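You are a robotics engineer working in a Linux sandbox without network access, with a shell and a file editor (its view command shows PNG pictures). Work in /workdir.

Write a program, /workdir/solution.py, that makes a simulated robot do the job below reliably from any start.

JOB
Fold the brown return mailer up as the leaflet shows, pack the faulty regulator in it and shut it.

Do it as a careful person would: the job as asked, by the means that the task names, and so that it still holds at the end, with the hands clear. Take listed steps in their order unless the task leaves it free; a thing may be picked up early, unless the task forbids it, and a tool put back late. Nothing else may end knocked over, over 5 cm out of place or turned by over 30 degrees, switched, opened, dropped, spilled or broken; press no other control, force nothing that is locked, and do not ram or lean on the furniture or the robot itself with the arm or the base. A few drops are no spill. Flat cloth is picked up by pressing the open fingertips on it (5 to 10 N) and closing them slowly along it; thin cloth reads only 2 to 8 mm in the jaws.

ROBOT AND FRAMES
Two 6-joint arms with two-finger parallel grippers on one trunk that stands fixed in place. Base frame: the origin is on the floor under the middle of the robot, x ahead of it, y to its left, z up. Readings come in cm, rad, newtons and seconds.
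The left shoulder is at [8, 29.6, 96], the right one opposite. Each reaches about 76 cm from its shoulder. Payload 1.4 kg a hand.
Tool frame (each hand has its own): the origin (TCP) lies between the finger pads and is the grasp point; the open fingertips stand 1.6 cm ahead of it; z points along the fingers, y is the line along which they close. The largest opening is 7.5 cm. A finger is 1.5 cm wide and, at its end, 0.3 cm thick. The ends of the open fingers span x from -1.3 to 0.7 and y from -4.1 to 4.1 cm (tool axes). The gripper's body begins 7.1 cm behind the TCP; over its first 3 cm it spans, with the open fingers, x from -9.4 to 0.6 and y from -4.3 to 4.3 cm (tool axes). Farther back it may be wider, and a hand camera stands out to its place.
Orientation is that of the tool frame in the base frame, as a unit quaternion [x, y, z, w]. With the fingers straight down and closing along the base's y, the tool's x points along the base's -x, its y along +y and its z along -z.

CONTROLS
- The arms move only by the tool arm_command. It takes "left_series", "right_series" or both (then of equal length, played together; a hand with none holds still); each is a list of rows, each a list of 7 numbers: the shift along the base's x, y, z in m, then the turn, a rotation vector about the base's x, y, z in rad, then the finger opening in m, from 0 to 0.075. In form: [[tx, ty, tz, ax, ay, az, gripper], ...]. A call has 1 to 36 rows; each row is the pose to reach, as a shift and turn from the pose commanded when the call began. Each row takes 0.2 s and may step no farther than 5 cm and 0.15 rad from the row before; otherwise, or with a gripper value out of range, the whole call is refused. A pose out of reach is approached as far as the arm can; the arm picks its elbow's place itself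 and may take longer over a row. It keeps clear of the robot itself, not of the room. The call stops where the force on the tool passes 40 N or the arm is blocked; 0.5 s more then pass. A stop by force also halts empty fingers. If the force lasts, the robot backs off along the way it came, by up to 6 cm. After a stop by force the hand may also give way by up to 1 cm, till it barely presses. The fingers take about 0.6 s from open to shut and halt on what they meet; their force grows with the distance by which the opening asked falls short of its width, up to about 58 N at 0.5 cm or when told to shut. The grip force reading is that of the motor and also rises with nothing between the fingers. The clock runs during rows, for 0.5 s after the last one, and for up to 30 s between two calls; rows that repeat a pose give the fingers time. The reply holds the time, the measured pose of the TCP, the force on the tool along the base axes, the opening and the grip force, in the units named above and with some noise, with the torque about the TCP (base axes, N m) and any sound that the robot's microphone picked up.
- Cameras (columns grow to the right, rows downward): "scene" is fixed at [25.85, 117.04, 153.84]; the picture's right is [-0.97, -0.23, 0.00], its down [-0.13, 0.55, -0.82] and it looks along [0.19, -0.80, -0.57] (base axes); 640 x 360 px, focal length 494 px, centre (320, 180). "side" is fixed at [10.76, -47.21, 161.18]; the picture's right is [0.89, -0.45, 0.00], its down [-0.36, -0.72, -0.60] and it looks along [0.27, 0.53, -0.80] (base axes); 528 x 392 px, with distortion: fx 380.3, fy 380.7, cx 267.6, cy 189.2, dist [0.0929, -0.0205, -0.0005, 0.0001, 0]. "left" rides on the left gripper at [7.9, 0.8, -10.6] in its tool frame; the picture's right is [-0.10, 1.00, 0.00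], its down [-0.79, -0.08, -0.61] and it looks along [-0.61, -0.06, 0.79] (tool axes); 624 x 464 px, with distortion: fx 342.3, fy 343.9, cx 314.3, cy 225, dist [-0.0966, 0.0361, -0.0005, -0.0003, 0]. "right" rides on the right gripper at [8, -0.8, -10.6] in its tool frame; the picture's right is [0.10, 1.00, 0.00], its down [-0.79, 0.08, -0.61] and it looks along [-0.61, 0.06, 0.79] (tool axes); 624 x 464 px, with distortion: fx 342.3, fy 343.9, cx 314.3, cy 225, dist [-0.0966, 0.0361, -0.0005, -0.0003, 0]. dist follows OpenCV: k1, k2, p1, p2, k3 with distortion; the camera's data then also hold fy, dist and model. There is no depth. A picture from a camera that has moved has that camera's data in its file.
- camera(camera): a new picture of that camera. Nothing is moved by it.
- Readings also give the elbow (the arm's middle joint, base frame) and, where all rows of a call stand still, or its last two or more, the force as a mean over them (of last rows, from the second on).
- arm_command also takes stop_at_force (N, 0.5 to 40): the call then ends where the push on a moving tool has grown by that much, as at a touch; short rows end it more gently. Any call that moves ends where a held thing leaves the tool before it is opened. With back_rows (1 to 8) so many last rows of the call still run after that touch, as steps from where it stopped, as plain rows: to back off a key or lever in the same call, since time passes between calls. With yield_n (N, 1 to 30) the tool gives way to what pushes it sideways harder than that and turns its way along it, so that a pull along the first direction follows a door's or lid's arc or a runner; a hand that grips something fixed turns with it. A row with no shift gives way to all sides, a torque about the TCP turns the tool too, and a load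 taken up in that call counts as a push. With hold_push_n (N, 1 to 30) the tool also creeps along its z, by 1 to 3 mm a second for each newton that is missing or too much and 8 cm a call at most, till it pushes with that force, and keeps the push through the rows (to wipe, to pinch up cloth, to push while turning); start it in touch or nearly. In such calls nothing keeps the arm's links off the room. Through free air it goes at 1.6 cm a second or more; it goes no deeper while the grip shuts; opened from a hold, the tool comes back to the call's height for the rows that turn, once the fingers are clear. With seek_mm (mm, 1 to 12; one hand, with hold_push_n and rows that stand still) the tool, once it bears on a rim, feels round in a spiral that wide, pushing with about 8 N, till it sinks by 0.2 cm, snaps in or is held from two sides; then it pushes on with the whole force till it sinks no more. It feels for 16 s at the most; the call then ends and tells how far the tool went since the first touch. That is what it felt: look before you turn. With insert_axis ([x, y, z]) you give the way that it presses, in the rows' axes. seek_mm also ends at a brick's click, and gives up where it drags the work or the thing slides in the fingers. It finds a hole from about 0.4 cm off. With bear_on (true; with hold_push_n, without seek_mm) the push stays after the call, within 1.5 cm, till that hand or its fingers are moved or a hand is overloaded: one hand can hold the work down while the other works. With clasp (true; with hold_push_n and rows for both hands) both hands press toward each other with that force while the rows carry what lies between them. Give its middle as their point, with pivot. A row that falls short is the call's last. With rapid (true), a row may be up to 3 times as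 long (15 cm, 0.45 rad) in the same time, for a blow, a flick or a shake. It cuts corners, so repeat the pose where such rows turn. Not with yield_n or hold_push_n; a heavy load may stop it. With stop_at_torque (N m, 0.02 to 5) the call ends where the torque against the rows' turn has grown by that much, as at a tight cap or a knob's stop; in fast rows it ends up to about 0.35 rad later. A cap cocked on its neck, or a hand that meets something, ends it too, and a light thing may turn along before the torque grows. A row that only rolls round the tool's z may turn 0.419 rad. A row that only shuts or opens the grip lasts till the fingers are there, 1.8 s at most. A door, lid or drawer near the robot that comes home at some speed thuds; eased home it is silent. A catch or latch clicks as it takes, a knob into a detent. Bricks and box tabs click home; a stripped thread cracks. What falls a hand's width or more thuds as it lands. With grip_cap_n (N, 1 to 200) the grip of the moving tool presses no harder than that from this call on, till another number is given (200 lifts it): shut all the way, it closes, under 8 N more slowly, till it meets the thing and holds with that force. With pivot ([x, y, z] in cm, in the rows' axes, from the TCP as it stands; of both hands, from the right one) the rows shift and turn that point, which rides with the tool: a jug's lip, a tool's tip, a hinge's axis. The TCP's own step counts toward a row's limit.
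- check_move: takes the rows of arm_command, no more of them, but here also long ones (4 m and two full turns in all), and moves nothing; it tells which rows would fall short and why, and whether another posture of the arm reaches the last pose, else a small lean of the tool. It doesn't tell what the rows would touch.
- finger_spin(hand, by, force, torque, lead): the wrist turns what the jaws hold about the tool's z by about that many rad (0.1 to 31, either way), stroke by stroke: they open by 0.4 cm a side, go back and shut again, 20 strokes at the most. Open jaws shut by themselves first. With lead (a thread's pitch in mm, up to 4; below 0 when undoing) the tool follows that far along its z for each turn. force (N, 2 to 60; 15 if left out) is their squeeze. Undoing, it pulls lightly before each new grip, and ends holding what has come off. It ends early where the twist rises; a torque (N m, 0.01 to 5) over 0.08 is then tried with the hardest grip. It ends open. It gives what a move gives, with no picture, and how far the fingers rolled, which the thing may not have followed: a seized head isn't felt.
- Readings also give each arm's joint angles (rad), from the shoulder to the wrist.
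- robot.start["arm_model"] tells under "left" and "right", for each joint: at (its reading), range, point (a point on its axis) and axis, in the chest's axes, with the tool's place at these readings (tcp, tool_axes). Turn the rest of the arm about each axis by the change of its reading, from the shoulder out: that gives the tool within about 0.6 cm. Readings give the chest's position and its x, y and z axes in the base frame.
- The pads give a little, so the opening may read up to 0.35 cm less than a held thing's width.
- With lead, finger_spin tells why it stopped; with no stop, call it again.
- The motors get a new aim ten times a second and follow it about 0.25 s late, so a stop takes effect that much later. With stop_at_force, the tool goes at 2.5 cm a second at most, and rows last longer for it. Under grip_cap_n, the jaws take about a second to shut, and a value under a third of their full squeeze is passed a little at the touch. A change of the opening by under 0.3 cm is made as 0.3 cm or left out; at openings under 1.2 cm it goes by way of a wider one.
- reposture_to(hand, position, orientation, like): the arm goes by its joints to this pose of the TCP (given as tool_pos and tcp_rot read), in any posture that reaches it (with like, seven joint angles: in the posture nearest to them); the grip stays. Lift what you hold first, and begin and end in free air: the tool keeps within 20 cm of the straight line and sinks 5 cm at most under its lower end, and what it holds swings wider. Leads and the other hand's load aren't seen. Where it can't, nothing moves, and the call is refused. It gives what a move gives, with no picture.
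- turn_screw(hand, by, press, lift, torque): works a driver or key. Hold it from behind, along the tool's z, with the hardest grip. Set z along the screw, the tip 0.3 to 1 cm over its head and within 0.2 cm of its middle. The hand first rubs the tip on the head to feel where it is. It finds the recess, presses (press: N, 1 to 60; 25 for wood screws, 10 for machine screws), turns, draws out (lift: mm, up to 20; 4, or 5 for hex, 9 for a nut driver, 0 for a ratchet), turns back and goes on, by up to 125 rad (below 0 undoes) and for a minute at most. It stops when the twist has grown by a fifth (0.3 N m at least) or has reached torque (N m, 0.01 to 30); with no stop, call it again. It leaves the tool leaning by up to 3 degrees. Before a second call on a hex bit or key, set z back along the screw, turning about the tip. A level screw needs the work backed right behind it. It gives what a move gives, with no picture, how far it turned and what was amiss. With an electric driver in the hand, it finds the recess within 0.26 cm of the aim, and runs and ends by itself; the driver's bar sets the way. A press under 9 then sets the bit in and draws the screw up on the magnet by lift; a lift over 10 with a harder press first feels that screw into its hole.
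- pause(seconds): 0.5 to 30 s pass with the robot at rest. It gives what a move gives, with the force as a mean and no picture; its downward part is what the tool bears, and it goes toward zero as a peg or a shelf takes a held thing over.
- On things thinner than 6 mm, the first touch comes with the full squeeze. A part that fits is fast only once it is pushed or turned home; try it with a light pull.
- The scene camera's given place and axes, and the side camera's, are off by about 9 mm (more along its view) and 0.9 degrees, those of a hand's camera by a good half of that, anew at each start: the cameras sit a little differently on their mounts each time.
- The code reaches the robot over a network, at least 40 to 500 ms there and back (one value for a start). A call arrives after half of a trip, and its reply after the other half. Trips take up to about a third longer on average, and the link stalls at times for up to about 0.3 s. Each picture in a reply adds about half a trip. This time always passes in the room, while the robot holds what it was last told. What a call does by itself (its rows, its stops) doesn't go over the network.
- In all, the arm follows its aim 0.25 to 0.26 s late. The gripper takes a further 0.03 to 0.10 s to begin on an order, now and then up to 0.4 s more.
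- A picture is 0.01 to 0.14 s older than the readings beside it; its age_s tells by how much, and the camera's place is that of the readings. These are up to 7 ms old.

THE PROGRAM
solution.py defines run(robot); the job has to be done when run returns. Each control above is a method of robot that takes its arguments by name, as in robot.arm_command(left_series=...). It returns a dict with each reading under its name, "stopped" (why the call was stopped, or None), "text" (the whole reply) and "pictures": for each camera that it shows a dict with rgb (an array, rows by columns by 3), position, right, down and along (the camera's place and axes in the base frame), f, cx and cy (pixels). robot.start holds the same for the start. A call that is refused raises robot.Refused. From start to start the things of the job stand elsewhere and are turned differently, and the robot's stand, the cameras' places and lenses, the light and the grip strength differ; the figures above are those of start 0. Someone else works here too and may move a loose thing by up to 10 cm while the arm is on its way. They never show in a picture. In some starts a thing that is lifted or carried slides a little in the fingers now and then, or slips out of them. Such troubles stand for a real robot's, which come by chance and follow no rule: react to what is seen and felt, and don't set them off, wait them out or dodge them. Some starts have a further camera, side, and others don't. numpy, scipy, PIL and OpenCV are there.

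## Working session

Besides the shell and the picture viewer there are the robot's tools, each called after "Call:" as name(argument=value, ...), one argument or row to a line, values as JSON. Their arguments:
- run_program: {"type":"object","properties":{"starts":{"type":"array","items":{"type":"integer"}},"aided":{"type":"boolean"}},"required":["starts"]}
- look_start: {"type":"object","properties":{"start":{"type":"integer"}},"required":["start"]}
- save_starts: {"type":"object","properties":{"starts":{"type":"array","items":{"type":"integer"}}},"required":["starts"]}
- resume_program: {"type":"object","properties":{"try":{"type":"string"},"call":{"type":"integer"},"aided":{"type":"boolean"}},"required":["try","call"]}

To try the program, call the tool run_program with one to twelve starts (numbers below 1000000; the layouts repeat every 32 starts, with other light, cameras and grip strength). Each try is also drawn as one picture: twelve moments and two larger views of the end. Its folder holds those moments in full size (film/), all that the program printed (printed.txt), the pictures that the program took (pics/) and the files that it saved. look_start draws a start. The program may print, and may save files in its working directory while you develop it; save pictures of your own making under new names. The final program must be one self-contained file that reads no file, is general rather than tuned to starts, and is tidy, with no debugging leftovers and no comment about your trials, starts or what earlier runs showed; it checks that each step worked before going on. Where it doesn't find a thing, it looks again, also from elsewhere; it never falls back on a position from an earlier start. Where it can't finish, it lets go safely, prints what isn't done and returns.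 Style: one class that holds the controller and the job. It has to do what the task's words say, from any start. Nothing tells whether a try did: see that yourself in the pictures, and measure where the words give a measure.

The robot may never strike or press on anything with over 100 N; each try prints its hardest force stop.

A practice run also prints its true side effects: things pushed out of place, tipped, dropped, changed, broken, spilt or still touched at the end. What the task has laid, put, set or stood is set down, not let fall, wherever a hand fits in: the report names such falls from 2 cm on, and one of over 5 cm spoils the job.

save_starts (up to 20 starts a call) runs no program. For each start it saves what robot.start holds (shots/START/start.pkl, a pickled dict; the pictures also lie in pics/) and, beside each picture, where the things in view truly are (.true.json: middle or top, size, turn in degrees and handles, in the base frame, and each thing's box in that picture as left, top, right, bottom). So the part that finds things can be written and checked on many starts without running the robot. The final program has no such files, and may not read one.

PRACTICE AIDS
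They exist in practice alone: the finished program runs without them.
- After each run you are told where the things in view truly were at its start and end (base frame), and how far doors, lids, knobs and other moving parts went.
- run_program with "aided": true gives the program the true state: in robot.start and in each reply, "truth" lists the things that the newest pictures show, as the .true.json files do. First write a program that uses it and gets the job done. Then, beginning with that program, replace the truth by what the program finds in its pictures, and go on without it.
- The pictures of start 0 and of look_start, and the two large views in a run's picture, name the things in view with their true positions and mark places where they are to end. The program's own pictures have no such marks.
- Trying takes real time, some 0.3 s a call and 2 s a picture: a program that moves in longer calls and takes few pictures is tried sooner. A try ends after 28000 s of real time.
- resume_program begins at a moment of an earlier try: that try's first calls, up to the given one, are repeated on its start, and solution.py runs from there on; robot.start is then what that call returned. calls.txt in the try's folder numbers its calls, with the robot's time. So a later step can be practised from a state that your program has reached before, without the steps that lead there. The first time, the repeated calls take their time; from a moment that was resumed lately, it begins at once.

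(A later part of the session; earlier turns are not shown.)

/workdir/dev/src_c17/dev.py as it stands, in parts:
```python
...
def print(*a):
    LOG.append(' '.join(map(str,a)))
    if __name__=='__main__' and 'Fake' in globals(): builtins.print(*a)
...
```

Call:
run_program(
  starts=[144],
  aided=false,
)

```text
start 144: the program ran to its end; ended at 1192 s after 418 calls; force stops 0; side effects: none; picture: runs/120_start144/film.png
truly, at the start (base frame, cm): brown return mailer middle [53.6, 27.3, 74.1], turned 164.0 degrees; faulty regulator middle [50.9, -16.2, 76.0], turned 31.0 degrees; brown return mailer inside top [53.5, 26.9, 74.3], turned 164.0 degrees; brown return mailer right inner wall middle [36.3, 32.2, 74.1], turned to 0.0 degrees (shut 90.0, open 0.0); regulator tray middle [50.5, -16.4, 74.7], turned 31.0 degrees; brown return mailer right wall top middle [39.1, 31.4, 74.1], turned to 0.0 degrees (shut 90.0, open 0.0); brown return mailer right front ear middle [44.7, 38.3, 74.1], turned to -0.0 degrees (shut 90.0, open 0.0); brown return mailer right outer wall middle [42.0, 30.6, 74.1], turned to -0.0 degrees (shut 90.0, open 0.0); brown return mailer right back ear middle [40.3, 22.5, 74.1], turned to 0.0 degrees (shut 90.0, open 0.0)
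truly, at the end (base frame, cm): brown return mailer middle [40.8, 12.3, 74.1], turned -87.0 degrees; faulty regulator middle [41.3, 12.6, 75.9], turned 93.0 degrees; brown return mailer inside top [41.2, 12.3, 74.3], turned -87.0 degrees; brown return mailer left wall top middle [40.4, 21.3, 79.4], turned to 92.2 degrees (shut 90.0, open 0.0); brown return mailer left front ear middle [37.2, 21.1, 76.7], turned to 89.5 degrees (shut 90.0, open 0.0); brown return mailer left outer wall middle [40.4, 21.6, 76.8], turned to 89.5 degrees (shut 90.0, open 0.0); brown return mailer left inner wall middle [40.4, 20.9, 76.8], turned to 87.0 degrees (shut 90.0, open 0.0); brown return mailer left lid wing middle [40.4, 20.3, 77.3], turned to 94.5 degrees (shut 90.0, open 0.0); brown return mailer left back ear middle [43.5, 21.4, 76.6], turned to 89.5 degrees (shut 90.0, open 0.0); regulator tray middle [50.5, -16.4, 74.7], turned 31.0 degrees; brown return mailer lid middle [40.8, 12.3, 79.2], turned to 91.0 degrees (shut 90.0, open 0.0); brown return mailer front wall middle [35.1, 12.0, 76.8], turned to 89.0 degrees (shut 90.0, open 0.0); brown return mailer tuck flap middle [35.4, 12.0, 76.7], turned to 88.5 degrees (shut 90.0, open 0.0); brown return mailer back wall middle [46.3, 12.5, 76.8], turned to 91.4 degrees (shut 90.0, open 0.0)
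truly, parts that move: brown return mailer right inner wall turns from 90 (shut) to 0 (open) degrees: 0 at the start, 0 to 109.9 on the way, 87.4 at the end; brown return mailer right wall top turns from 90 (shut) to 0 (open) degrees: 0 at the start, -0.3 to 99.3 on the way, 91.8 at the end; brown return mailer right front ear turns from 90 (shut) to 0 (open) degrees: -0 at the start, -0 to 153.9 on the way, 89.5 at the end; brown return mailer right outer wall turns from 90 (shut) to 0 (open) degrees: -0 at the start, -0.1 to 90.5 on the way, 89.5 at the end; brown return mailer right back ear turns from 90 (shut) to 0 (open) degrees: 0 at the start, -54.2 to 147.3 on the way, 89.5 at the end; brown return mailer right lid wing turns from 90 (shut) to 0 (open) degrees: 0 at the start, 0 to 156.5 on the way, 93.2 at the end; brown return mailer back wall turns from 90 (shut) to 0 (open) degrees: -0 at the start, -0.1 to 153.3 on the way, 91.4 at the end; brown return mailer lid turns from 90 (shut) to 0 (open) degrees: -0 at the start, -11 to 91 on the way, 91 at the end
The regulator is packed and the mailer is shut.
```

View /workdir/runs/120_start144/film.png

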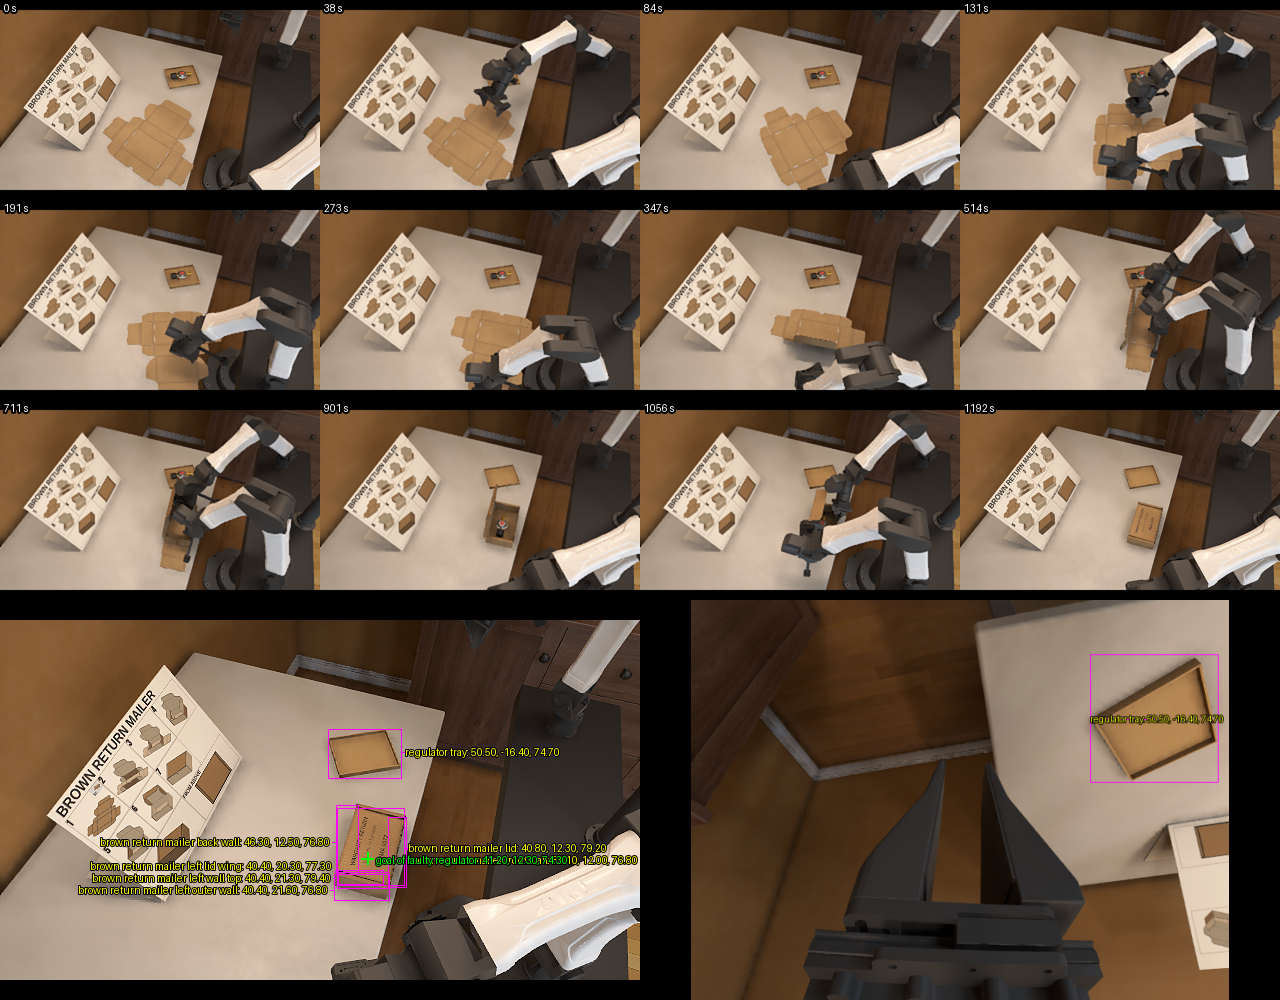

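```bash
cd /workdir && cat runs/120_start144/printed.txt; ls runs/120_start144; df -h /workdir | tail -1
```

```text
The regulator is packed and the mailer is shut.
calls.txt
film
film.png
pics
printed.txt
solution.py
/dev/vda        252G   19G   63G  24% /
```

Call:
run_program(
  starts=[145,146,147,148,149,150],
  aided=false,
)

```text
start 145: the program ran to its end; ended at 1089 s after 395 calls; force stops 0; side effects: none; picture: runs/121_start145/film.png
truly, at the start (base frame, cm): brown return mailer middle [40.9, 6.8, 74.1], turned -77.0 degrees; faulty regulator middle [54.7, -33.8, 76.0], turned 29.0 degrees; brown return mailer inside top [41.3, 6.9, 74.3], turned -77.0 degrees; brown return mailer front wall middle [32.8, 4.9, 74.1], turned to 0.0 degrees (shut 90.0, open 0.0); brown return mailer left front ear middle [30.3, 16.0, 74.1], turned to -0.0 degrees (shut 90.0, open 0.0); brown return mailer left outer wall middle [38.1, 18.5, 74.1], turned to -0.0 degrees (shut 90.0, open 0.0); brown return mailer left wall top middle [37.4, 21.4, 74.1], turned to 0.0 degrees (shut 90.0, open 0.0); brown return mailer right front ear middle [35.6, -6.3, 74.1], turned to -0.0 degrees (shut 90.0, open 0.0); brown return mailer left inner wall middle [36.8, 24.2, 74.1], turned to 0.0 degrees (shut 90.0, open 0.0); brown return mailer back wall middle [49.0, 8.7, 74.1], turned to -0.0 degrees (shut 90.0, open 0.0); brown return mailer right outer wall middle [43.7, -4.9, 74.1], turned to -0.0 degrees (shut 90.0, open 0.0); brown return mailer left back ear middle [46.2, 19.8, 74.1], turned to 0.0 degrees (shut 90.0, open 0.0); brown return mailer right wall top middle [44.4, -7.8, 74.1], turned to 0.0 degrees (shut 90.0, open 0.0); brown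 return mailer right back ear middle [51.5, -2.5, 74.1], turned to 0.0 degrees (shut 90.0, open 0.0); brown return mailer right inner wall middle [45.0, -10.7, 74.1], turned to 0.0 degrees (shut 90.0, open 0.0); brown return mailer lid middle [56.9, 10.6, 74.1], turned to -0.0 degrees (shut 90.0, open 0.0)
truly, at the end (base frame, cm): brown return mailer middle [39.1, 12.6, 74.1], turned -86.0 degrees; faulty regulator middle [39.6, 12.9, 75.9], turned 97.0 degrees; brown return mailer inside top [39.5, 12.6, 74.3], turned -86.0 degrees; brown return mailer left wall top middle [38.4, 21.6, 79.4], turned to 92.1 degrees (shut 90.0, open 0.0); brown return mailer left front ear middle [35.2, 21.3, 76.7], turned to 89.5 degrees (shut 90.0, open 0.0); regulator tray middle [54.4, -33.9, 74.7], turned 29.0 degrees; brown return mailer left outer wall middle [38.4, 21.9, 76.8], turned to 89.5 degrees (shut 90.0, open 0.0); brown return mailer left inner wall middle [38.5, 21.2, 76.8], turned to 87.1 degrees (shut 90.0, open 0.0); brown return mailer left lid wing middle [38.5, 20.6, 77.3], turned to 93.2 degrees (shut 90.0, open 0.0); brown return mailer left back ear middle [41.6, 21.8, 76.6], turned to 89.5 degrees (shut 90.0, open 0.0); brown return mailer lid middle [39.1, 12.6, 79.2], turned to 91.0 degrees (shut 90.0, open 0.0); brown return mailer front wall middle [33.4, 12.2, 76.8], turned to 89.1 degrees (shut 90.0, open 0.0); brown return mailer tuck flap middle [33.7, 12.2, 76.7], turned to 88.5 degrees (shut 90.0, open 0.0); brown return mailer back wall middle [44.7, 13.0, 76.8], turned to 91.4 degrees (shut 90.0, open 0.0)
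truly, parts that move: brown return mailer front wall turns from 90 (shut) to 0 (open) degrees: 0 at the start, 0 to 95.5 on the way, 89.1 at the end; brown return mailer left front ear turns from 90 (shut) to 0 (open) degrees: -0 at the start, -0 to 161 on the way, 89.5 at the end; brown return mailer left outer wall turns from 90 (shut) to 0 (open) degrees: -0 at the start, -0 to 90.5 on the way, 89.5 at the end; brown return mailer left wall top turns from 90 (shut) to 0 (open) degrees: 0 at the start, 0 to 98.2 on the way, 92.1 at the end; brown return mailer right front ear turns from 90 (shut) to 0 (open) degrees: -0 at the start, -0 to 157.3 on the way, 89.5 at the end; brown return mailer left inner wall turns from 90 (shut) to 0 (open) degrees: 0 at the start, 0 to 111.3 on the way, 87.1 at the end; brown return mailer back wall turns from 90 (shut) to 0 (open) degrees: -0 at the start, -0.1 to 151.6 on the way, 91.4 at the end; brown return mailer right outer wall turns from 90 (shut) to 0 (open) degrees: -0 at the start, -0 to 90.5 on the way, 89.5 at the end
The regulator is packed and the mailer is shut.

start 146: the program ran to its end; ended at 1220 s after 420 calls; force stops 0; side effects: none; picture: runs/121_start146/film.png
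truly, at the start (base frame, cm): brown return mailer middle [42.5, 12.3, 74.1], turned -110.0 degrees; faulty regulator middle [53.0, -15.9, 76.0], turned 98.0 degrees; brown return mailer inside top [42.8, 12.1, 74.3], turned -110.0 degrees; brown return mailer front wall middle [34.7, 15.1, 74.1], turned to 0.0 degrees (shut 90.0, open 0.0); brown return mailer right front ear middle [30.8, 4.4, 74.1], turned to -0.0 degrees (shut 90.0, open 0.0); brown return mailer left front ear middle [38.8, 25.8, 74.1], turned to -0.0 degrees (shut 90.0, open 0.0); brown return mailer right outer wall middle [38.3, 1.0, 74.1], turned to -0.0 degrees (shut 90.0, open 0.0); brown return mailer left outer wall middle [46.7, 23.5, 74.1], turned to -0.0 degrees (shut 90.0, open 0.0); brown return mailer right wall top middle [37.3, -1.8, 74.1], turned to 0.0 degrees (shut 90.0, open 0.0); brown return mailer left wall top middle [47.7, 26.3, 74.1], turned to 0.0 degrees (shut 90.0, open 0.0); brown return mailer right inner wall middle [36.2, -4.5, 74.1], turned to 0.0 degrees (shut 90.0, open 0.0); brown return mailer back wall middle [50.3, 9.4, 74.1], turned to -0.0 degrees (shut 90.0, open 0.0); brown return mailer left inner wall middle [48.7, 29.0, 74.1], turned to 0.0 degrees (shut 90.0, open 0.0); brown return mailer right back ear middle [46.1, -1.3, 74.1], turned to 0.0 degrees (shut 90.0, open 0.0); brown return mailer left back ear middle [54.1, 20.2, 74.1], turned to 0.0 degrees (shut 90.0, open 0.0); brown return mailer lid middle [57.9, 6.5, 74.1], turned to -0.0 degrees (shut 90.0, open 0.0)
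truly, at the end (base frame, cm): brown return mailer middle [39.4, 10.2, 74.1], turned -92.0 degrees; brown return mailer inside top [39.8, 10.2, 74.3], turned -92.0 degrees; brown return mailer left wall top middle [39.6, 19.3, 79.4], turned to 91.9 degrees (shut 90.0, open 0.0); brown return mailer left front ear middle [36.4, 19.3, 76.7], turned to 89.5 degrees (shut 90.0, open 0.0); brown return mailer left outer wall middle [39.6, 19.6, 76.8], turned to 89.5 degrees (shut 90.0, open 0.0); brown return mailer left inner wall middle [39.6, 18.9, 76.8], turned to 87.3 degrees (shut 90.0, open 0.0); brown return mailer left lid wing middle [39.6, 18.4, 77.3], turned to 92.3 degrees (shut 90.0, open 0.0); brown return mailer left back ear middle [42.7, 19.2, 76.6], turned to 89.5 degrees (shut 90.0, open 0.0); brown return mailer front wall middle [33.7, 10.4, 76.8], turned to 89.2 degrees (shut 90.0, open 0.0); brown return mailer lid middle [39.4, 10.2, 79.2], turned to 91.1 degrees (shut 90.0, open 0.0); brown return mailer tuck flap middle [34.0, 10.4, 76.7], turned to 88.4 degrees (shut 90.0, open 0.0); regulator tray middle [53.1, -16.3, 74.7], turned 98.0 degrees; brown return mailer back wall middle [45.0, 10.1, 76.8], turned to 91.3 degrees (shut 90.0, open 0.0)
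truly, parts that move: brown return mailer front wall turns from 90 (shut) to 0 (open) degrees: 0 at the start, 0 to 97.2 on the way, 89.2 at the end; brown return mailer right front ear turns from 90 (shut) to 0 (open) degrees: -0 at the start, -0 to 161.8 on the way, 89.5 at the end; brown return mailer left front ear turns from 90 (shut) to 0 (open) degrees: -0 at the start, -0 to 166.5 on the way, 89.5 at the end; brown return mailer right outer wall turns from 90 (shut) to 0 (open) degrees: -0 at the start, -0 to 90.5 on the way, 89.5 at the end; brown return mailer left outer wall turns from 90 (shut) to 0 (open) degrees: -0 at the start, -0.1 to 90.5 on the way, 89.5 at the end; brown return mailer right wall top turns from 90 (shut) to 0 (open) degrees: 0 at the start, -0.1 to 98.4 on the way, 92.3 at the end; brown return mailer left wall top turns from 90 (shut) to 0 (open) degrees: 0 at the start, 0 to 98.2 on the way, 91.9 at the end; brown return mailer right inner wall turns from 90 (shut) to 0 (open) degrees: 0 at the start, 0 to 104.9 on the way, 86.9 at the end
The regulator is packed and the mailer is shut.

start 147: the program ran to its end; ended at 1208 s after 404 calls; force stops 0; side effects: none; picture: runs/121_start147/film.png
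truly, at the start (base frame, cm): brown return mailer middle [49.5, 19.9, 74.1], turned -32.0 degrees; faulty regulator middle [53.4, -25.6, 76.0], turned -50.0 degrees; brown return mailer inside top [49.7, 20.3, 74.3], turned -32.0 degrees; brown return mailer left inner wall middle [34.4, 29.6, 74.1], turned to 0.0 degrees (shut 90.0, open 0.0); brown return mailer left wall top middle [36.9, 28.0, 74.1], turned to 0.0 degrees (shut 90.0, open 0.0); brown return mailer left outer wall middle [39.4, 26.4, 74.1], turned to -0.0 degrees (shut 90.0, open 0.0); brown return mailer left front ear middle [35.4, 19.2, 74.1], turned to -0.0 degrees (shut 90.0, open 0.0); brown return mailer left back ear middle [44.2, 33.0, 74.1], turned to 0.0 degrees (shut 90.0, open 0.0); brown return mailer front wall middle [45.0, 13.0, 74.1], turned to 0.0 degrees (shut 90.0, open 0.0); brown return mailer back wall middle [54.0, 27.0, 74.1], turned to -0.0 degrees (shut 90.0, open 0.0); brown return mailer left lid wing middle [49.9, 39.3, 74.1], turned to 0.0 degrees (shut 90.0, open 0.0); brown return mailer lid middle [58.3, 33.8, 74.1], turned to -0.0 degrees (shut 90.0, open 0.0); brown return mailer right front ear middle [54.8, 6.9, 74.1], turned to -0.0 degrees (shut 90.0, open 0.0); brown return mailer right outer wall middle [59.6, 13.5, 74.1], turned to -0.0 degrees (shut 90.0, open 0.0); regulator tray middle [53.1, -25.3, 74.7], turned -50.0 degrees; brown return mailer right back ear middle [63.6, 20.7, 74.1], turned to 0.0 degrees (shut 90.0, open 0.0)
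truly, at the end (base frame, cm): brown return mailer middle [41.9, 12.2, 74.1], turned -88.0 degrees; faulty regulator middle [42.6, 12.3, 75.9], turned 93.0 degrees; brown return mailer inside top [42.3, 12.2, 74.3], turned -88.0 degrees; brown return mailer left wall top middle [41.5, 21.2, 79.4], turned to 91.3 degrees (shut 90.0, open 0.0); brown return mailer left front ear middle [38.3, 21.0, 76.7], turned to 89.5 degrees (shut 90.0, open 0.0); brown return mailer left outer wall middle [41.5, 21.5, 76.8], turned to 89.5 degrees (shut 90.0, open 0.0); brown return mailer left inner wall middle [41.5, 20.8, 76.8], turned to 88.0 degrees (shut 90.0, open 0.0); brown return mailer left lid wing middle [41.6, 20.3, 77.3], turned to 90.8 degrees (shut 90.0, open 0.0); regulator tray middle [53.1, -25.3, 74.7], turned -50.0 degrees; brown return mailer left back ear middle [44.6, 21.3, 76.6], turned to 89.5 degrees (shut 90.0, open 0.0); brown return mailer lid middle [41.9, 12.2, 79.2], turned to 91.1 degrees (shut 90.0, open 0.0); brown return mailer front wall middle [36.2, 11.9, 76.8], turned to 89.1 degrees (shut 90.0, open 0.0); brown return mailer tuck flap middle [36.5, 12.0, 76.7], turned to 88.5 degrees (shut 90.0, open 0.0); brown return mailer back wall middle [47.5, 12.4, 76.8], turned to 91.3 degrees (shut 90.0, open 0.0)
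truly, parts that move: brown return mailer left inner wall turns from 90 (shut) to 0 (open) degrees: 0 at the start, 0 to 110.7 on the way, 88 at the end; brown return mailer left wall top turns from 90 (shut) to 0 (open) degrees: 0 at the start, 0 to 98.2 on the way, 91.3 at the end; brown return mailer left outer wall turns from 90 (shut) to 0 (open) degrees: -0 at the start, -0.1 to 90.5 on the way, 89.5 at the end; brown return mailer left front ear turns from 90 (shut) to 0 (open) degrees: -0 at the start, -0 to 167.5 on the way, 89.5 at the end; brown return mailer left back ear turns from 90 (shut) to 0 (open) degrees: 0 at the start, -54.5 to 143.4 on the way, 89.5 at the end; brown return mailer front wall turns from 90 (shut) to 0 (open) degrees: 0 at the start, 0 to 95 on the way, 89.1 at the end; brown return mailer back wall turns from 90 (shut) to 0 (open) degrees: -0 at the start, -0 to 153.4 on the way, 91.3 at the end; brown return mailer left lid wing turns from 90 (shut) to 0 (open) degrees: 0 at the start, 0 to 152.6 on the way, 90.8 at the end
The regulator is packed and the mailer is shut.

start 148: the program ran to its end; ended at 1089 s after 406 calls; force stops 0; side effects: none; picture: runs/121_start148/film.png
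truly, at the start (base frame, cm): brown return mailer middle [46.5, 22.1, 74.1], turned -34.0 degrees; faulty regulator middle [60.0, -11.6, 76.0], turned 126.0 degrees; brown return mailer inside top [46.7, 22.5, 74.3], turned -34.0 degrees; brown return mailer left wall top middle [34.1, 30.6, 74.1], turned to -0.0 degrees (shut 90.0, open 0.0); brown return mailer left inner wall middle [31.7, 32.2, 74.1], turned to -0.0 degrees (shut 90.0, open 0.0); brown return mailer left outer wall middle [36.6, 28.9, 74.1], turned to -0.0 degrees (shut 90.0, open 0.0); brown return mailer left back ear middle [41.6, 35.3, 74.1], turned to 0.0 degrees (shut 90.0, open 0.0); brown return mailer left front ear middle [32.4, 21.9, 74.1], turned to -0.0 degrees (shut 90.0, open 0.0); brown return mailer left lid wing middle [47.5, 41.5, 74.1], turned to 0.0 degrees (shut 90.0, open 0.0); brown return mailer back wall middle [51.2, 29.0, 74.1], turned to -0.0 degrees (shut 90.0, open 0.0); brown return mailer front wall middle [41.8, 15.3, 74.1], turned to 0.0 degrees (shut 90.0, open 0.0); brown return mailer lid middle [55.8, 35.7, 74.1], turned to -0.0 degrees (shut 90.0, open 0.0); brown return mailer right outer wall middle [56.4, 15.3, 74.1], turned to -0.0 degrees (shut 90.0, open 0.0); brown return mailer right back ear middle [60.6, 22.4, 74.1], turned to 0.0 degrees (shut 90.0, open 0.0); brown return mailer right front ear middle [51.3, 8.9, 74.1], turned to -0.0 degrees (shut 90.0, open 0.0); brown return mailer tuck flap middle [60.2, 42.1, 74.1], turned to -0.0 degrees (shut 90.0, open 0.0)
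truly, at the end (base frame, cm): brown return mailer middle [40.3, 12.5, 74.1], turned -85.0 degrees; faulty regulator middle [40.3, 11.5, 75.9], turned -104.0 degrees; brown return mailer inside top [40.7, 12.5, 74.3], turned -85.0 degrees; brown return mailer left wall top middle [39.6, 21.5, 79.4], turned to 91.3 degrees (shut 90.0, open 0.0); brown return mailer left front ear middle [36.4, 21.2, 76.7], turned to 89.5 degrees (shut 90.0, open 0.0); brown return mailer left outer wall middle [39.5, 21.8, 76.8], turned to 89.5 degrees (shut 90.0, open 0.0); brown return mailer left inner wall middle [39.6, 21.1, 76.8], turned to 87.9 degrees (shut 90.0, open 0.0); brown return mailer left lid wing middle [39.6, 20.7, 77.3], turned to 89.1 degrees (shut 90.0, open 0.0); brown return mailer left back ear middle [42.7, 21.7, 76.6], turned to 89.5 degrees (shut 90.0, open 0.0); brown return mailer lid middle [40.4, 12.5, 79.2], turned to 91.0 degrees (shut 90.0, open 0.0); brown return mailer front wall middle [34.7, 12.0, 76.8], turned to 89.1 degrees (shut 90.0, open 0.0); brown return mailer tuck flap middle [35.0, 12.1, 76.7], turned to 88.5 degrees (shut 90.0, open 0.0); brown return mailer back wall middle [45.9, 13.0, 76.8], turned to 91.4 degrees (shut 90.0, open 0.0)
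truly, parts that move: brown return mailer left wall top turns from 90 (shut) to 0 (open) degrees: -0 at the start, -0 to 98.2 on the way, 91.3 at the end; brown return mailer left inner wall turns from 90 (shut) to 0 (open) degrees: -0 at the start, -0 to 107.8 on the way, 87.9 at the end; brown return mailer left outer wall turns from 90 (shut) to 0 (open) degrees: -0 at the start, -0.2 to 90.5 on the way, 89.5 at the end; brown return mailer left back ear turns from 90 (shut) to 0 (open) degrees: 0 at the start, -52.1 to 143.3 on the way, 89.5 at the end; brown return mailer left front ear turns from 90 (shut) to 0 (open) degrees: -0 at the start, -0 to 162.3 on the way, 89.5 at the end; brown return mailer left lid wing turns from 90 (shut) to 0 (open) degrees: 0 at the start, 0 to 154.8 on the way, 89.1 at the end; brown return mailer back wall turns from 90 (shut) to 0 (open) degrees: -0 at the start, -0.1 to 152.7 on the way, 91.4 at the end; brown return mailer front wall turns from 90 (shut) to 0 (open) degrees: 0 at the start, 0 to 91 on the way, 89.1 at the end
Trouble while packing the regulator: stopped in row 5 (right hand): the held thing left the tool; the commanded pose is now the measured one
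The regulator is packed and the mailer is shut.

start 149: the program ran to its end; ended at 988 s after 371 calls; force stops 0; side effects: none; picture: runs/121_start149/film.png
truly, at the start (base frame, cm): brown return mailer middle [44.0, 16.5, 74.1], turned -2.0 degrees; faulty regulator middle [47.3, -27.8, 76.0], turned 5.0 degrees; brown return mailer inside top [44.0, 16.9, 74.3], turned -2.0 degrees; brown return mailer left back ear middle [32.8, 25.0, 74.1], turned to 0.0 degrees (shut 90.0, open 0.0); brown return mailer back wall middle [44.2, 24.8, 74.1], turned to -0.0 degrees (shut 90.0, open 0.0); brown return mailer left lid wing middle [34.3, 33.3, 74.1], turned to 0.0 degrees (shut 90.0, open 0.0); brown return mailer left outer wall middle [32.0, 16.8, 74.1], turned to -0.0 degrees (shut 90.0, open 0.0); brown return mailer left wall top middle [29.0, 16.9, 74.1], turned to 0.0 degrees (shut 90.0, open 0.0); brown return mailer lid middle [44.4, 32.9, 74.1], turned to -0.0 degrees (shut 90.0, open 0.0); brown return mailer left inner wall middle [26.1, 17.0, 74.1], turned to 0.0 degrees (shut 90.0, open 0.0); brown return mailer left front ear middle [32.3, 8.6, 74.1], turned to -0.0 degrees (shut 90.0, open 0.0); brown return mailer tuck flap middle [44.6, 40.7, 74.1], turned to -0.0 degrees (shut 90.0, open 0.0); brown return mailer front wall middle [43.8, 8.2, 74.1], turned to 0.0 degrees (shut 90.0, open 0.0); brown return mailer right back ear middle [55.7, 24.4, 74.1], turned to 0.0 degrees (shut 90.0, open 0.0); brown return mailer right lid wing middle [54.6, 32.8, 74.1], turned to 0.0 degrees (shut 90.0, open 0.0); regulator tray middle [46.9, -27.8, 74.7], turned 5.0 degrees
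truly, at the end (base frame, cm): brown return mailer middle [40.9, 10.3, 74.1], turned -90.0 degrees; faulty regulator middle [41.3, 10.7, 75.9], turned 92.0 degrees; brown return mailer inside top [41.3, 10.3, 74.3], turned -90.0 degrees; regulator tray middle [46.9, -27.8, 74.7], turned 5.0 degrees; brown return mailer left wall top middle [40.9, 19.3, 79.4], turned to 92.3 degrees (shut 90.0, open 0.0); brown return mailer left front ear middle [37.7, 19.3, 76.7], turned to 89.5 degrees (shut 90.0, open 0.0); brown return mailer left outer wall middle [40.9, 19.7, 76.8], turned to 89.5 degrees (shut 90.0, open 0.0); brown return mailer left inner wall middle [40.9, 19.0, 76.8], turned to 86.9 degrees (shut 90.0, open 0.0); brown return mailer left lid wing middle [40.9, 18.5, 77.3], turned to 91.1 degrees (shut 90.0, open 0.0); brown return mailer left back ear middle [44.0, 19.3, 76.6], turned to 89.5 degrees (shut 90.0, open 0.0); brown return mailer front wall middle [35.2, 10.3, 76.8], turned to 89.1 degrees (shut 90.0, open 0.0); brown return mailer tuck flap middle [35.5, 10.3, 76.7], turned to 88.5 degrees (shut 90.0, open 0.0); brown return mailer lid middle [41.0, 10.3, 79.2], turned to 91.1 degrees (shut 90.0, open 0.0); brown return mailer back wall middle [46.5, 10.3, 76.8], turned to 91.3 degrees (shut 90.0, open 0.0)
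truly, parts that move: brown return mailer left back ear turns from 90 (shut) to 0 (open) degrees: 0 at the start, -45.9 to 148.8 on the way, 89.5 at the end; brown return mailer back wall turns from 90 (shut) to 0 (open) degrees: -0 at the start, -0 to 151 on the way, 91.3 at the end; brown return mailer left lid wing turns from 90 (shut) to 0 (open) degrees: 0 at the start, 0 to 154.5 on the way, 91.1 at the end; brown return mailer left outer wall turns from 90 (shut) to 0 (open) degrees: -0 at the start, -0 to 90.5 on the way, 89.5 at the end; brown return mailer left wall top turns from 90 (shut) to 0 (open) degrees: 0 at the start, 0 to 98.6 on the way, 92.3 at the end; brown return mailer lid turns from 90 (shut) to 0 (open) degrees: -0 at the start, -9.1 to 91.1 on the way, 91.1 at the end; brown return mailer left inner wall turns from 90 (shut) to 0 (open) degrees: 0 at the start, 0 to 107.6 on the way, 86.9 at the end; brown return mailer left front ear turns from 90 (shut) to 0 (open) degrees: -0 at the start, -0 to 162.6 on the way, 89.5 at the end
The regulator is packed and the mailer is shut.

start 150: the program ran to its end; ended at 1101 s after 420 calls; force stops 0; side effects: none; picture: runs/121_start150/film.png
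truly, at the start (base frame, cm): brown return mailer middle [39.6, 12.2, 74.1], turned -113.0 degrees; faulty regulator middle [41.7, -22.3, 76.0], turned 58.0 degrees; brown return mailer inside top [40.0, 12.1, 74.3], turned -113.0 degrees; brown return mailer front wall middle [32.0, 15.4, 74.1], turned to 0.0 degrees (shut 90.0, open 0.0); brown return mailer right front ear middle [27.6, 4.8, 74.1], turned to -0.0 degrees (shut 90.0, open 0.0); brown return mailer right outer wall middle [35.0, 1.1, 74.1], turned to -0.0 degrees (shut 90.0, open 0.0); brown return mailer left front ear middle [36.5, 25.9, 74.1], turned to -0.0 degrees (shut 90.0, open 0.0); brown return mailer right wall top middle [33.8, -1.6, 74.1], turned to 0.0 degrees (shut 90.0, open 0.0); brown return mailer left outer wall middle [44.2, 23.3, 74.1], turned to -0.0 degrees (shut 90.0, open 0.0); brown return mailer back wall middle [47.3, 9.0, 74.1], turned to -0.0 degrees (shut 90.0, open 0.0); brown return mailer right inner wall middle [32.7, -4.3, 74.1], turned to 0.0 degrees (shut 90.0, open 0.0); brown return mailer right back ear middle [42.7, -1.5, 74.1], turned to 0.0 degrees (shut 90.0, open 0.0); brown return mailer left wall top middle [45.4, 26.1, 74.1], turned to 0.0 degrees (shut 90.0, open 0.0); brown return mailer left back ear middle [51.5, 19.7, 74.1], turned to 0.0 degrees (shut 90.0, open 0.0); brown return mailer left inner wall middle [46.5, 28.8, 74.1], turned to 0.0 degrees (shut 90.0, open 0.0); regulator tray middle [41.5, -22.6, 74.7], turned 58.0 degrees
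truly, at the end (base frame, cm): brown return mailer middle [40.1, 11.5, 74.1], turned -87.0 degrees; faulty regulator middle [40.9, 12.0, 75.9], turned 91.0 degrees; brown return mailer inside top [40.5, 11.6, 74.3], turned -87.0 degrees; regulator tray middle [41.5, -22.6, 74.7], turned 58.0 degrees; brown return mailer left wall top middle [39.7, 20.6, 79.4], turned to 91.9 degrees (shut 90.0, open 0.0); brown return mailer left front ear middle [36.5, 20.4, 76.7], turned to 89.5 degrees (shut 90.0, open 0.0); brown return mailer left outer wall middle [39.7, 20.9, 76.8], turned to 89.5 degrees (shut 90.0, open 0.0); brown return mailer left inner wall middle [39.7, 20.2, 76.8], turned to 87.3 degrees (shut 90.0, open 0.0); brown return mailer left lid wing middle [39.7, 19.6, 77.3], turned to 92.9 degrees (shut 90.0, open 0.0); brown return mailer left back ear middle [42.8, 20.7, 76.6], turned to 89.5 degrees (shut 90.0, open 0.0); brown return mailer lid middle [40.2, 11.5, 79.2], turned to 91.0 degrees (shut 90.0, open 0.0); brown return mailer front wall middle [34.5, 11.3, 76.8], turned to 89.1 degrees (shut 90.0, open 0.0); brown return mailer tuck flap middle [34.8, 11.3, 76.7], turned to 88.5 degrees (shut 90.0, open 0.0); brown return mailer back wall middle [45.7, 11.8, 76.8], turned to 91.4 degrees (shut 90.0, open 0.0)
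truly, parts that move: brown return mailer front wall turns from 90 (shut) to 0 (open) degrees: 0 at the start, 0 to 100.7 on the way, 89.1 at the end; brown return mailer right front ear turns from 90 (shut) to 0 (open) degrees: -0 at the start, -0 to 155 on the way, 89.5 at the end; brown return mailer right outer wall turns from 90 (shut) to 0 (open) degrees: -0 at the start, -0 to 90.5 on the way, 89.5 at the end; brown return mailer left front ear turns from 90 (shut) to 0 (open) degrees: -0 at the start, -0 to 167.4 on the way, 89.5 at the end; brown return mailer right wall top turns from 90 (shut) to 0 (open) degrees: 0 at the start, -0.2 to 99.3 on the way, 93 at the end; brown return mailer left outer wall turns from 90 (shut) to 0 (open) degrees: -0 at the start, -0 to 90.5 on the way, 89.5 at the end; brown return mailer back wall turns from 90 (shut) to 0 (open) degrees: -0 at the start, -0.1 to 151.4 on the way, 91.4 at the end; brown return mailer right inner wall turns from 90 (shut) to 0 (open) degrees: 0 at the start, 0 to 106.4 on the way, 86.2 at the end
The regulator is packed and the mailer is shut.
```

View /workdir/runs/121_start148/film.png

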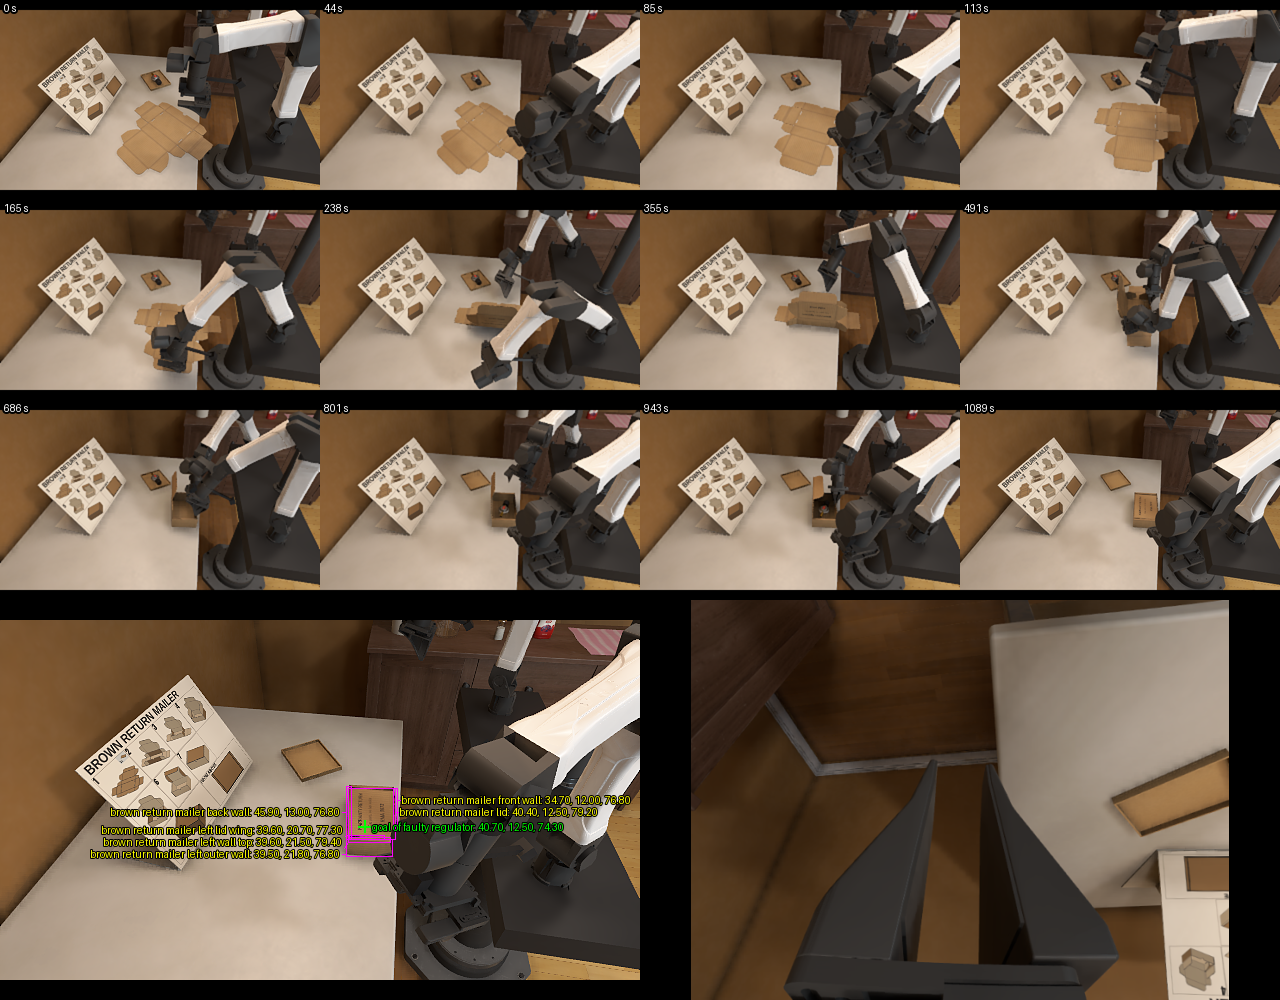

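View /workdir/runs/121_start146/film.png

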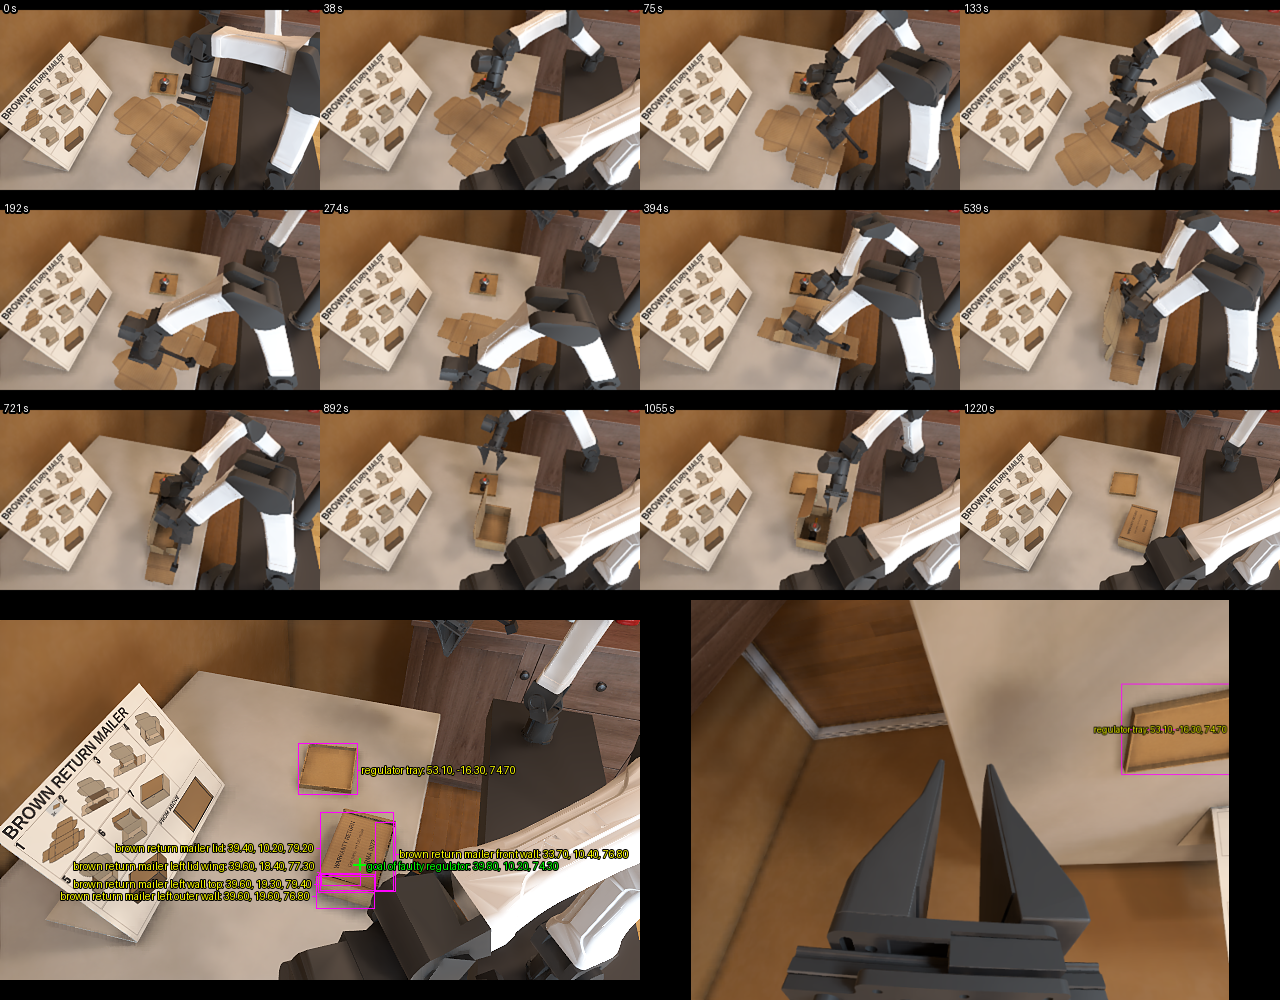

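```bash
cd /workdir && grep -n "left the tool" runs/121_start148/calls.txt | cut -c1-300; grep -n "def pack" -A75 solution.py; head -3 runs/121_start148/calls.txt | cut -c1-300; ls runs/121_start148/pics | wc -l
```

```text
969:    def packed(self):
970-        return (np.abs(self.regulator_in_mailer() - (0, 0.4, 0)) < (1.8, 1.9, 35)).all()
971-
972-    def regulator_grips(self, hand):
973-        """Poses for taking the regulator across its round body and for setting it down, chosen for their reach and room."""
974-        def grips(turned, skew, twist, pitch):
975-            return (Pose(vec(*self.regulator[:2], TABLE + 1.3), down(deg(self.regulator[2]) + turned + skew, pitch), 7.5),
976-                    Pose(vec(0, -0.3, 1.17), down(180 + skew - twist, pitch)))
977-
978-        def rating(choice):
979-            take, put = grips(*choice)
980-            poses = [take, backed_off(take, 8), *self.placed([put, shifted(put, 0, -1, 6.5)])]
981-            q, margin = self.inverse(hand, np.array([p.place - p.turn @ TIP for p in poses]), np.array([p.turn for p in poses]))
982-            gaps = [self.clearance(hand, *where).min()
983-                    for where in ((q[2:], 6.5, FINGER_ENDS), (q, 6.5, WHOLE_HAND), (q[:2], 7.5, FINGERS))]
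984-            reach = np.interp(margin.min(), [-1, 0.14, 0.3], [-2.3, 0, 0.02])
985-            return reach + np.minimum(gaps, (1, 3, 3)) @ (0.15, 0.06, 0.06) - 0.004 * choice[2]
986-        return grips(*max(lattice([0, 180], [-25, -12, 0, 12, 25], [0, 10, 20], [20, 30, 40]), key=rating))
987-
988:    def pack(self, hand='right'):
989-        self.withdraw()
990-        self.overview(hand)
991-        self.find_regulator()
992-        if self.packed():
993-            return
994-        unmoved = False
995-        for _ in range(3):
996-            (take, put), aimed = self.regulator_grips(hand), self.regulator[:2]
997-            self.travel(hand, self.plan(hand, [backed_off(take, 8)], None, True)[0])
998-            found = self.find_label(self.picture(hand))
999-            if unmoved or found is not None and np.linalg.norm(found[:2] - aimed) < 1.2:
1000-                break
1001-            self.find_regulator()
1002-            unmoved = np.linalg.norm(self.regulator[:2] - aimed) < 1
1003-        else:
1004-            raise Hitch('the regulator keeps moving')
1005-        del self.obstacles['regulator']
1006-        over = shifted(put, 0, -1, 6.5)
1007-        outside = [over._replace(place=vec(17, -1.3, height)) for height in (4.3, 7.7)] + [over]
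1008-        inside = (np.abs(self.regulator_in_mailer()[:2]) < (9, 5.6)).all()
1009-        poses = [backed_off(take, 3), take, shifted(take, 0, 0, 1 if inside else 3)._replace(opening=0)]
1010-        poses += self.placed(([] if inside else outside) + [shifted(put, 0, 0, 2), put._replace(push=-4 * UP), over])
1011-        near, at, *way, laid, clear = self.plan(hand, poses, None, True)
1012-        self.move(hand, near, at, at, step=1.5)
1013-        self.move(hand, *[(None, None, 0)] * 4)
1014-        if not 4.5 < self.reply[hand + '_width'] < 5.6:
1015-            raise Hitch('the fingers did not take the regulator by its body')
1016-        self.move(hand, *way, carrying=True, step=2.5, turn=0.1)
1017-        self.move(hand, laid, laid, step=0.6, carrying=True)
1018-        p, R = self.read(hand)
1019-        self.move(hand, *[(p, R, 6.6)] * 4, (p + 2 * UP, R, 6.6), (*clear[:2], 6.6), step=1.5)
1020-        self.regulator = self.x[STAND]
1021-        self.find_regulator()
1022-        del self.obstacles['regulator']
1023-
1024-    # ---- the lid
1025-
1026-    def flap_grip(self, side, name, point, pitch, a, out=0.0, opening=0.0):
1027-        """One of the lid's flaps between the fingers, which come from the side."""
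1028-        s, (R, t) = SIDE[side], self.panel(name, **{name: a})
1029-        turn = R @ self.panel(name, back=90, lid=0, **{name: 0})[0].T @ down(90 + s * 90, pitch)
1030-        return backed_off(Pose(R @ (s * point[0], point[1], 0) + t, turn, opening), out)
1031-
1032-    def fold_tuck(self, side='R', turned=84):
1033-        """Turn the flap in a pinch as far as the wrist goes, then press it on with the outer finger."""
1034-        hand, s, peak = WORKER[side], SIDE[side], 122 + 4 * self.attempt
1035-
1036-        def grip(*where):
1037-            return self.flap_grip(side, 'tuck', (4.5, 24.7), 80, *where)
1038-
1039-        def press(a, opening=3.2, force=0.0):
1040-            R, t = self.panel('tuck', tuck=a)
1041-            return Pose(R @ (s * 5.5, 24.8, -CARD / 2) + t, grip(turned).turn, opening, vec(0.7, -s * opening / 2, 0.6), force * R[:, 2])
1042-
1043-        def poses():
1044-            rest = min(self.angle('tuck'), turned)
1045-            way = [grip(rest, out, opening) for out, opening in ((8, 4), (4, 4), (0, 4), (0, 0), (0, 0), (0, 0))]
1046-            way += [grip(a)._replace(push=vec(0, 2, -2)) for a in np.linspace(rest + 8, turned, 8)]
1047-            way += [press(turned + 2 * opening, opening, 8) for opening in np.linspace(1.2, 3.2, 5)]
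1048-            way += [press(a, force=8) for a in np.linspace(turned + 12, peak, 6)]
1049-            return way + [press(108, force=5), press(90, force=3), press(60), backed_off(press(60), 6)]
1050-        self.hold_front(other_hand(hand), 45)
1051-        way = self.approach(hand, poses, 'lid', True)
1052-        self.move(hand, *way[:5], step=2)
1053-        self.check_pinch(hand)
1054-        self.move(hand, *way[5:-4], step=2)
1055-        self.insist(hand, *self.placed([press(peak)]))
1056-        self.wait(8)
1057-        self.move(hand, *way[-4:], step=2)
1058-        self.overview(hand, (0, 3, 12), tuck=68, lid=self.angle('lid'))
1059-
1060-    def start_wing(self, side, peak=72):
1061-        hand, name = WORKER[side], 'wing' + side
1062-
1063-        def grip(*where):
1 3.2 s arm_command
2 4.0 s reposture_to
3 5.3 s pause
182
```

```bash
cd /workdir && awk '$2>755 && $2<815' runs/121_start148/calls.txt | cut -c1-200; ls runs/121_start148/pics | awk -F_ '$1>280 && $1<330' | tr '\n' ' '; cat dev/mont.py
```

```text
290 756.9 s arm_command
291 761.0 s arm_command
292 762.3 s pause
293 762.5 s camera
294 765.0 s arm_command
295 766.3 s pause
296 766.4 s camera
297 768.3 s arm_command
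298 769.5 s pause
299 769.7 s camera
300 773.0 s arm_command
301 774.3 s pause
302 774.5 s camera
303 777.0 s arm_command
304 778.7 s arm_command
305 786.6 s arm_command
306 788.7 s arm_command
307 790.6 s arm_command
308 793.3 s arm_command
309 796.6 s arm_command
310 797.9 s pause
311 798.0 s camera
312 799.8 s arm_command
313 801.1 s pause
314 801.2 s camera
315 805.9 s arm_command
316 810.5 s arm_command
317 811.8 s pause
318 812.0 s camera
284_right.json 284_right.png 289_left.json 289_left.png 292_left.json 292_left.png 305_left.json 305_left.png 312_right.json 312_right.png 317_right.json 317_right.png 320_right.json 320_right.png 323_right.json 323_right.png 326_right.json 326_right.png import sys,glob,os,pickle
from PIL import Image, ImageDraw
# usage: mont.py run cols width n1 n2 a-b ...   (call numbers of pictures; none = all)
run=sys.argv[1]; cols=int(sys.argv[2]); W=int(sys.argv[3])
d=sorted(glob.glob(f'/workdir/runs/{run}*'))[-1]
L=[e for e in pickle.load(open(d+'/log.pkl','rb')) if e['kind']=='pic']
if len(sys.argv)>4:
    want=[]
    for a in sys.argv[4:]:
        if '-' in a: lo,hi=map(int,a.split('-')); want+=range(lo,hi+1)
        else: want.append(int(a))
    L=[e for e in L if e['n'] in want]
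Hh=int(W*464/624)
im=Image.new('RGB',(W*cols,Hh*((len(L)+cols-1)//cols)))
for i,e in enumerate(L):
    a=Image.fromarray(e['pic']['rgb']); k=min(W/a.width,Hh/a.height); a=a.resize((int(a.width*k),int(a.height*k)),Image.LANCZOS)
    ImageDraw.Draw(a).text((4,4),'%d %s %s'%(e['n'],e['cam'],e['tag']),fill='yellow',stroke_width=1,stroke_fill='black'); im.paste(a,(i%cols*W,i//cols*Hh))
im.save('/workdir/dev/m.png'); print(len(L),im.size)
```

```bash
cd /workdir && cat > solution.py <<'EOF'
def run(robot):
    s = robot.start
    print(s.get('text'))
    r = robot.camera(camera='right')
    print([t for t in r.get('truth', []) if 'regulator' in str(t)][:2])
    robot.camera(camera='scene')
EOF
```

```text
(no output)
```

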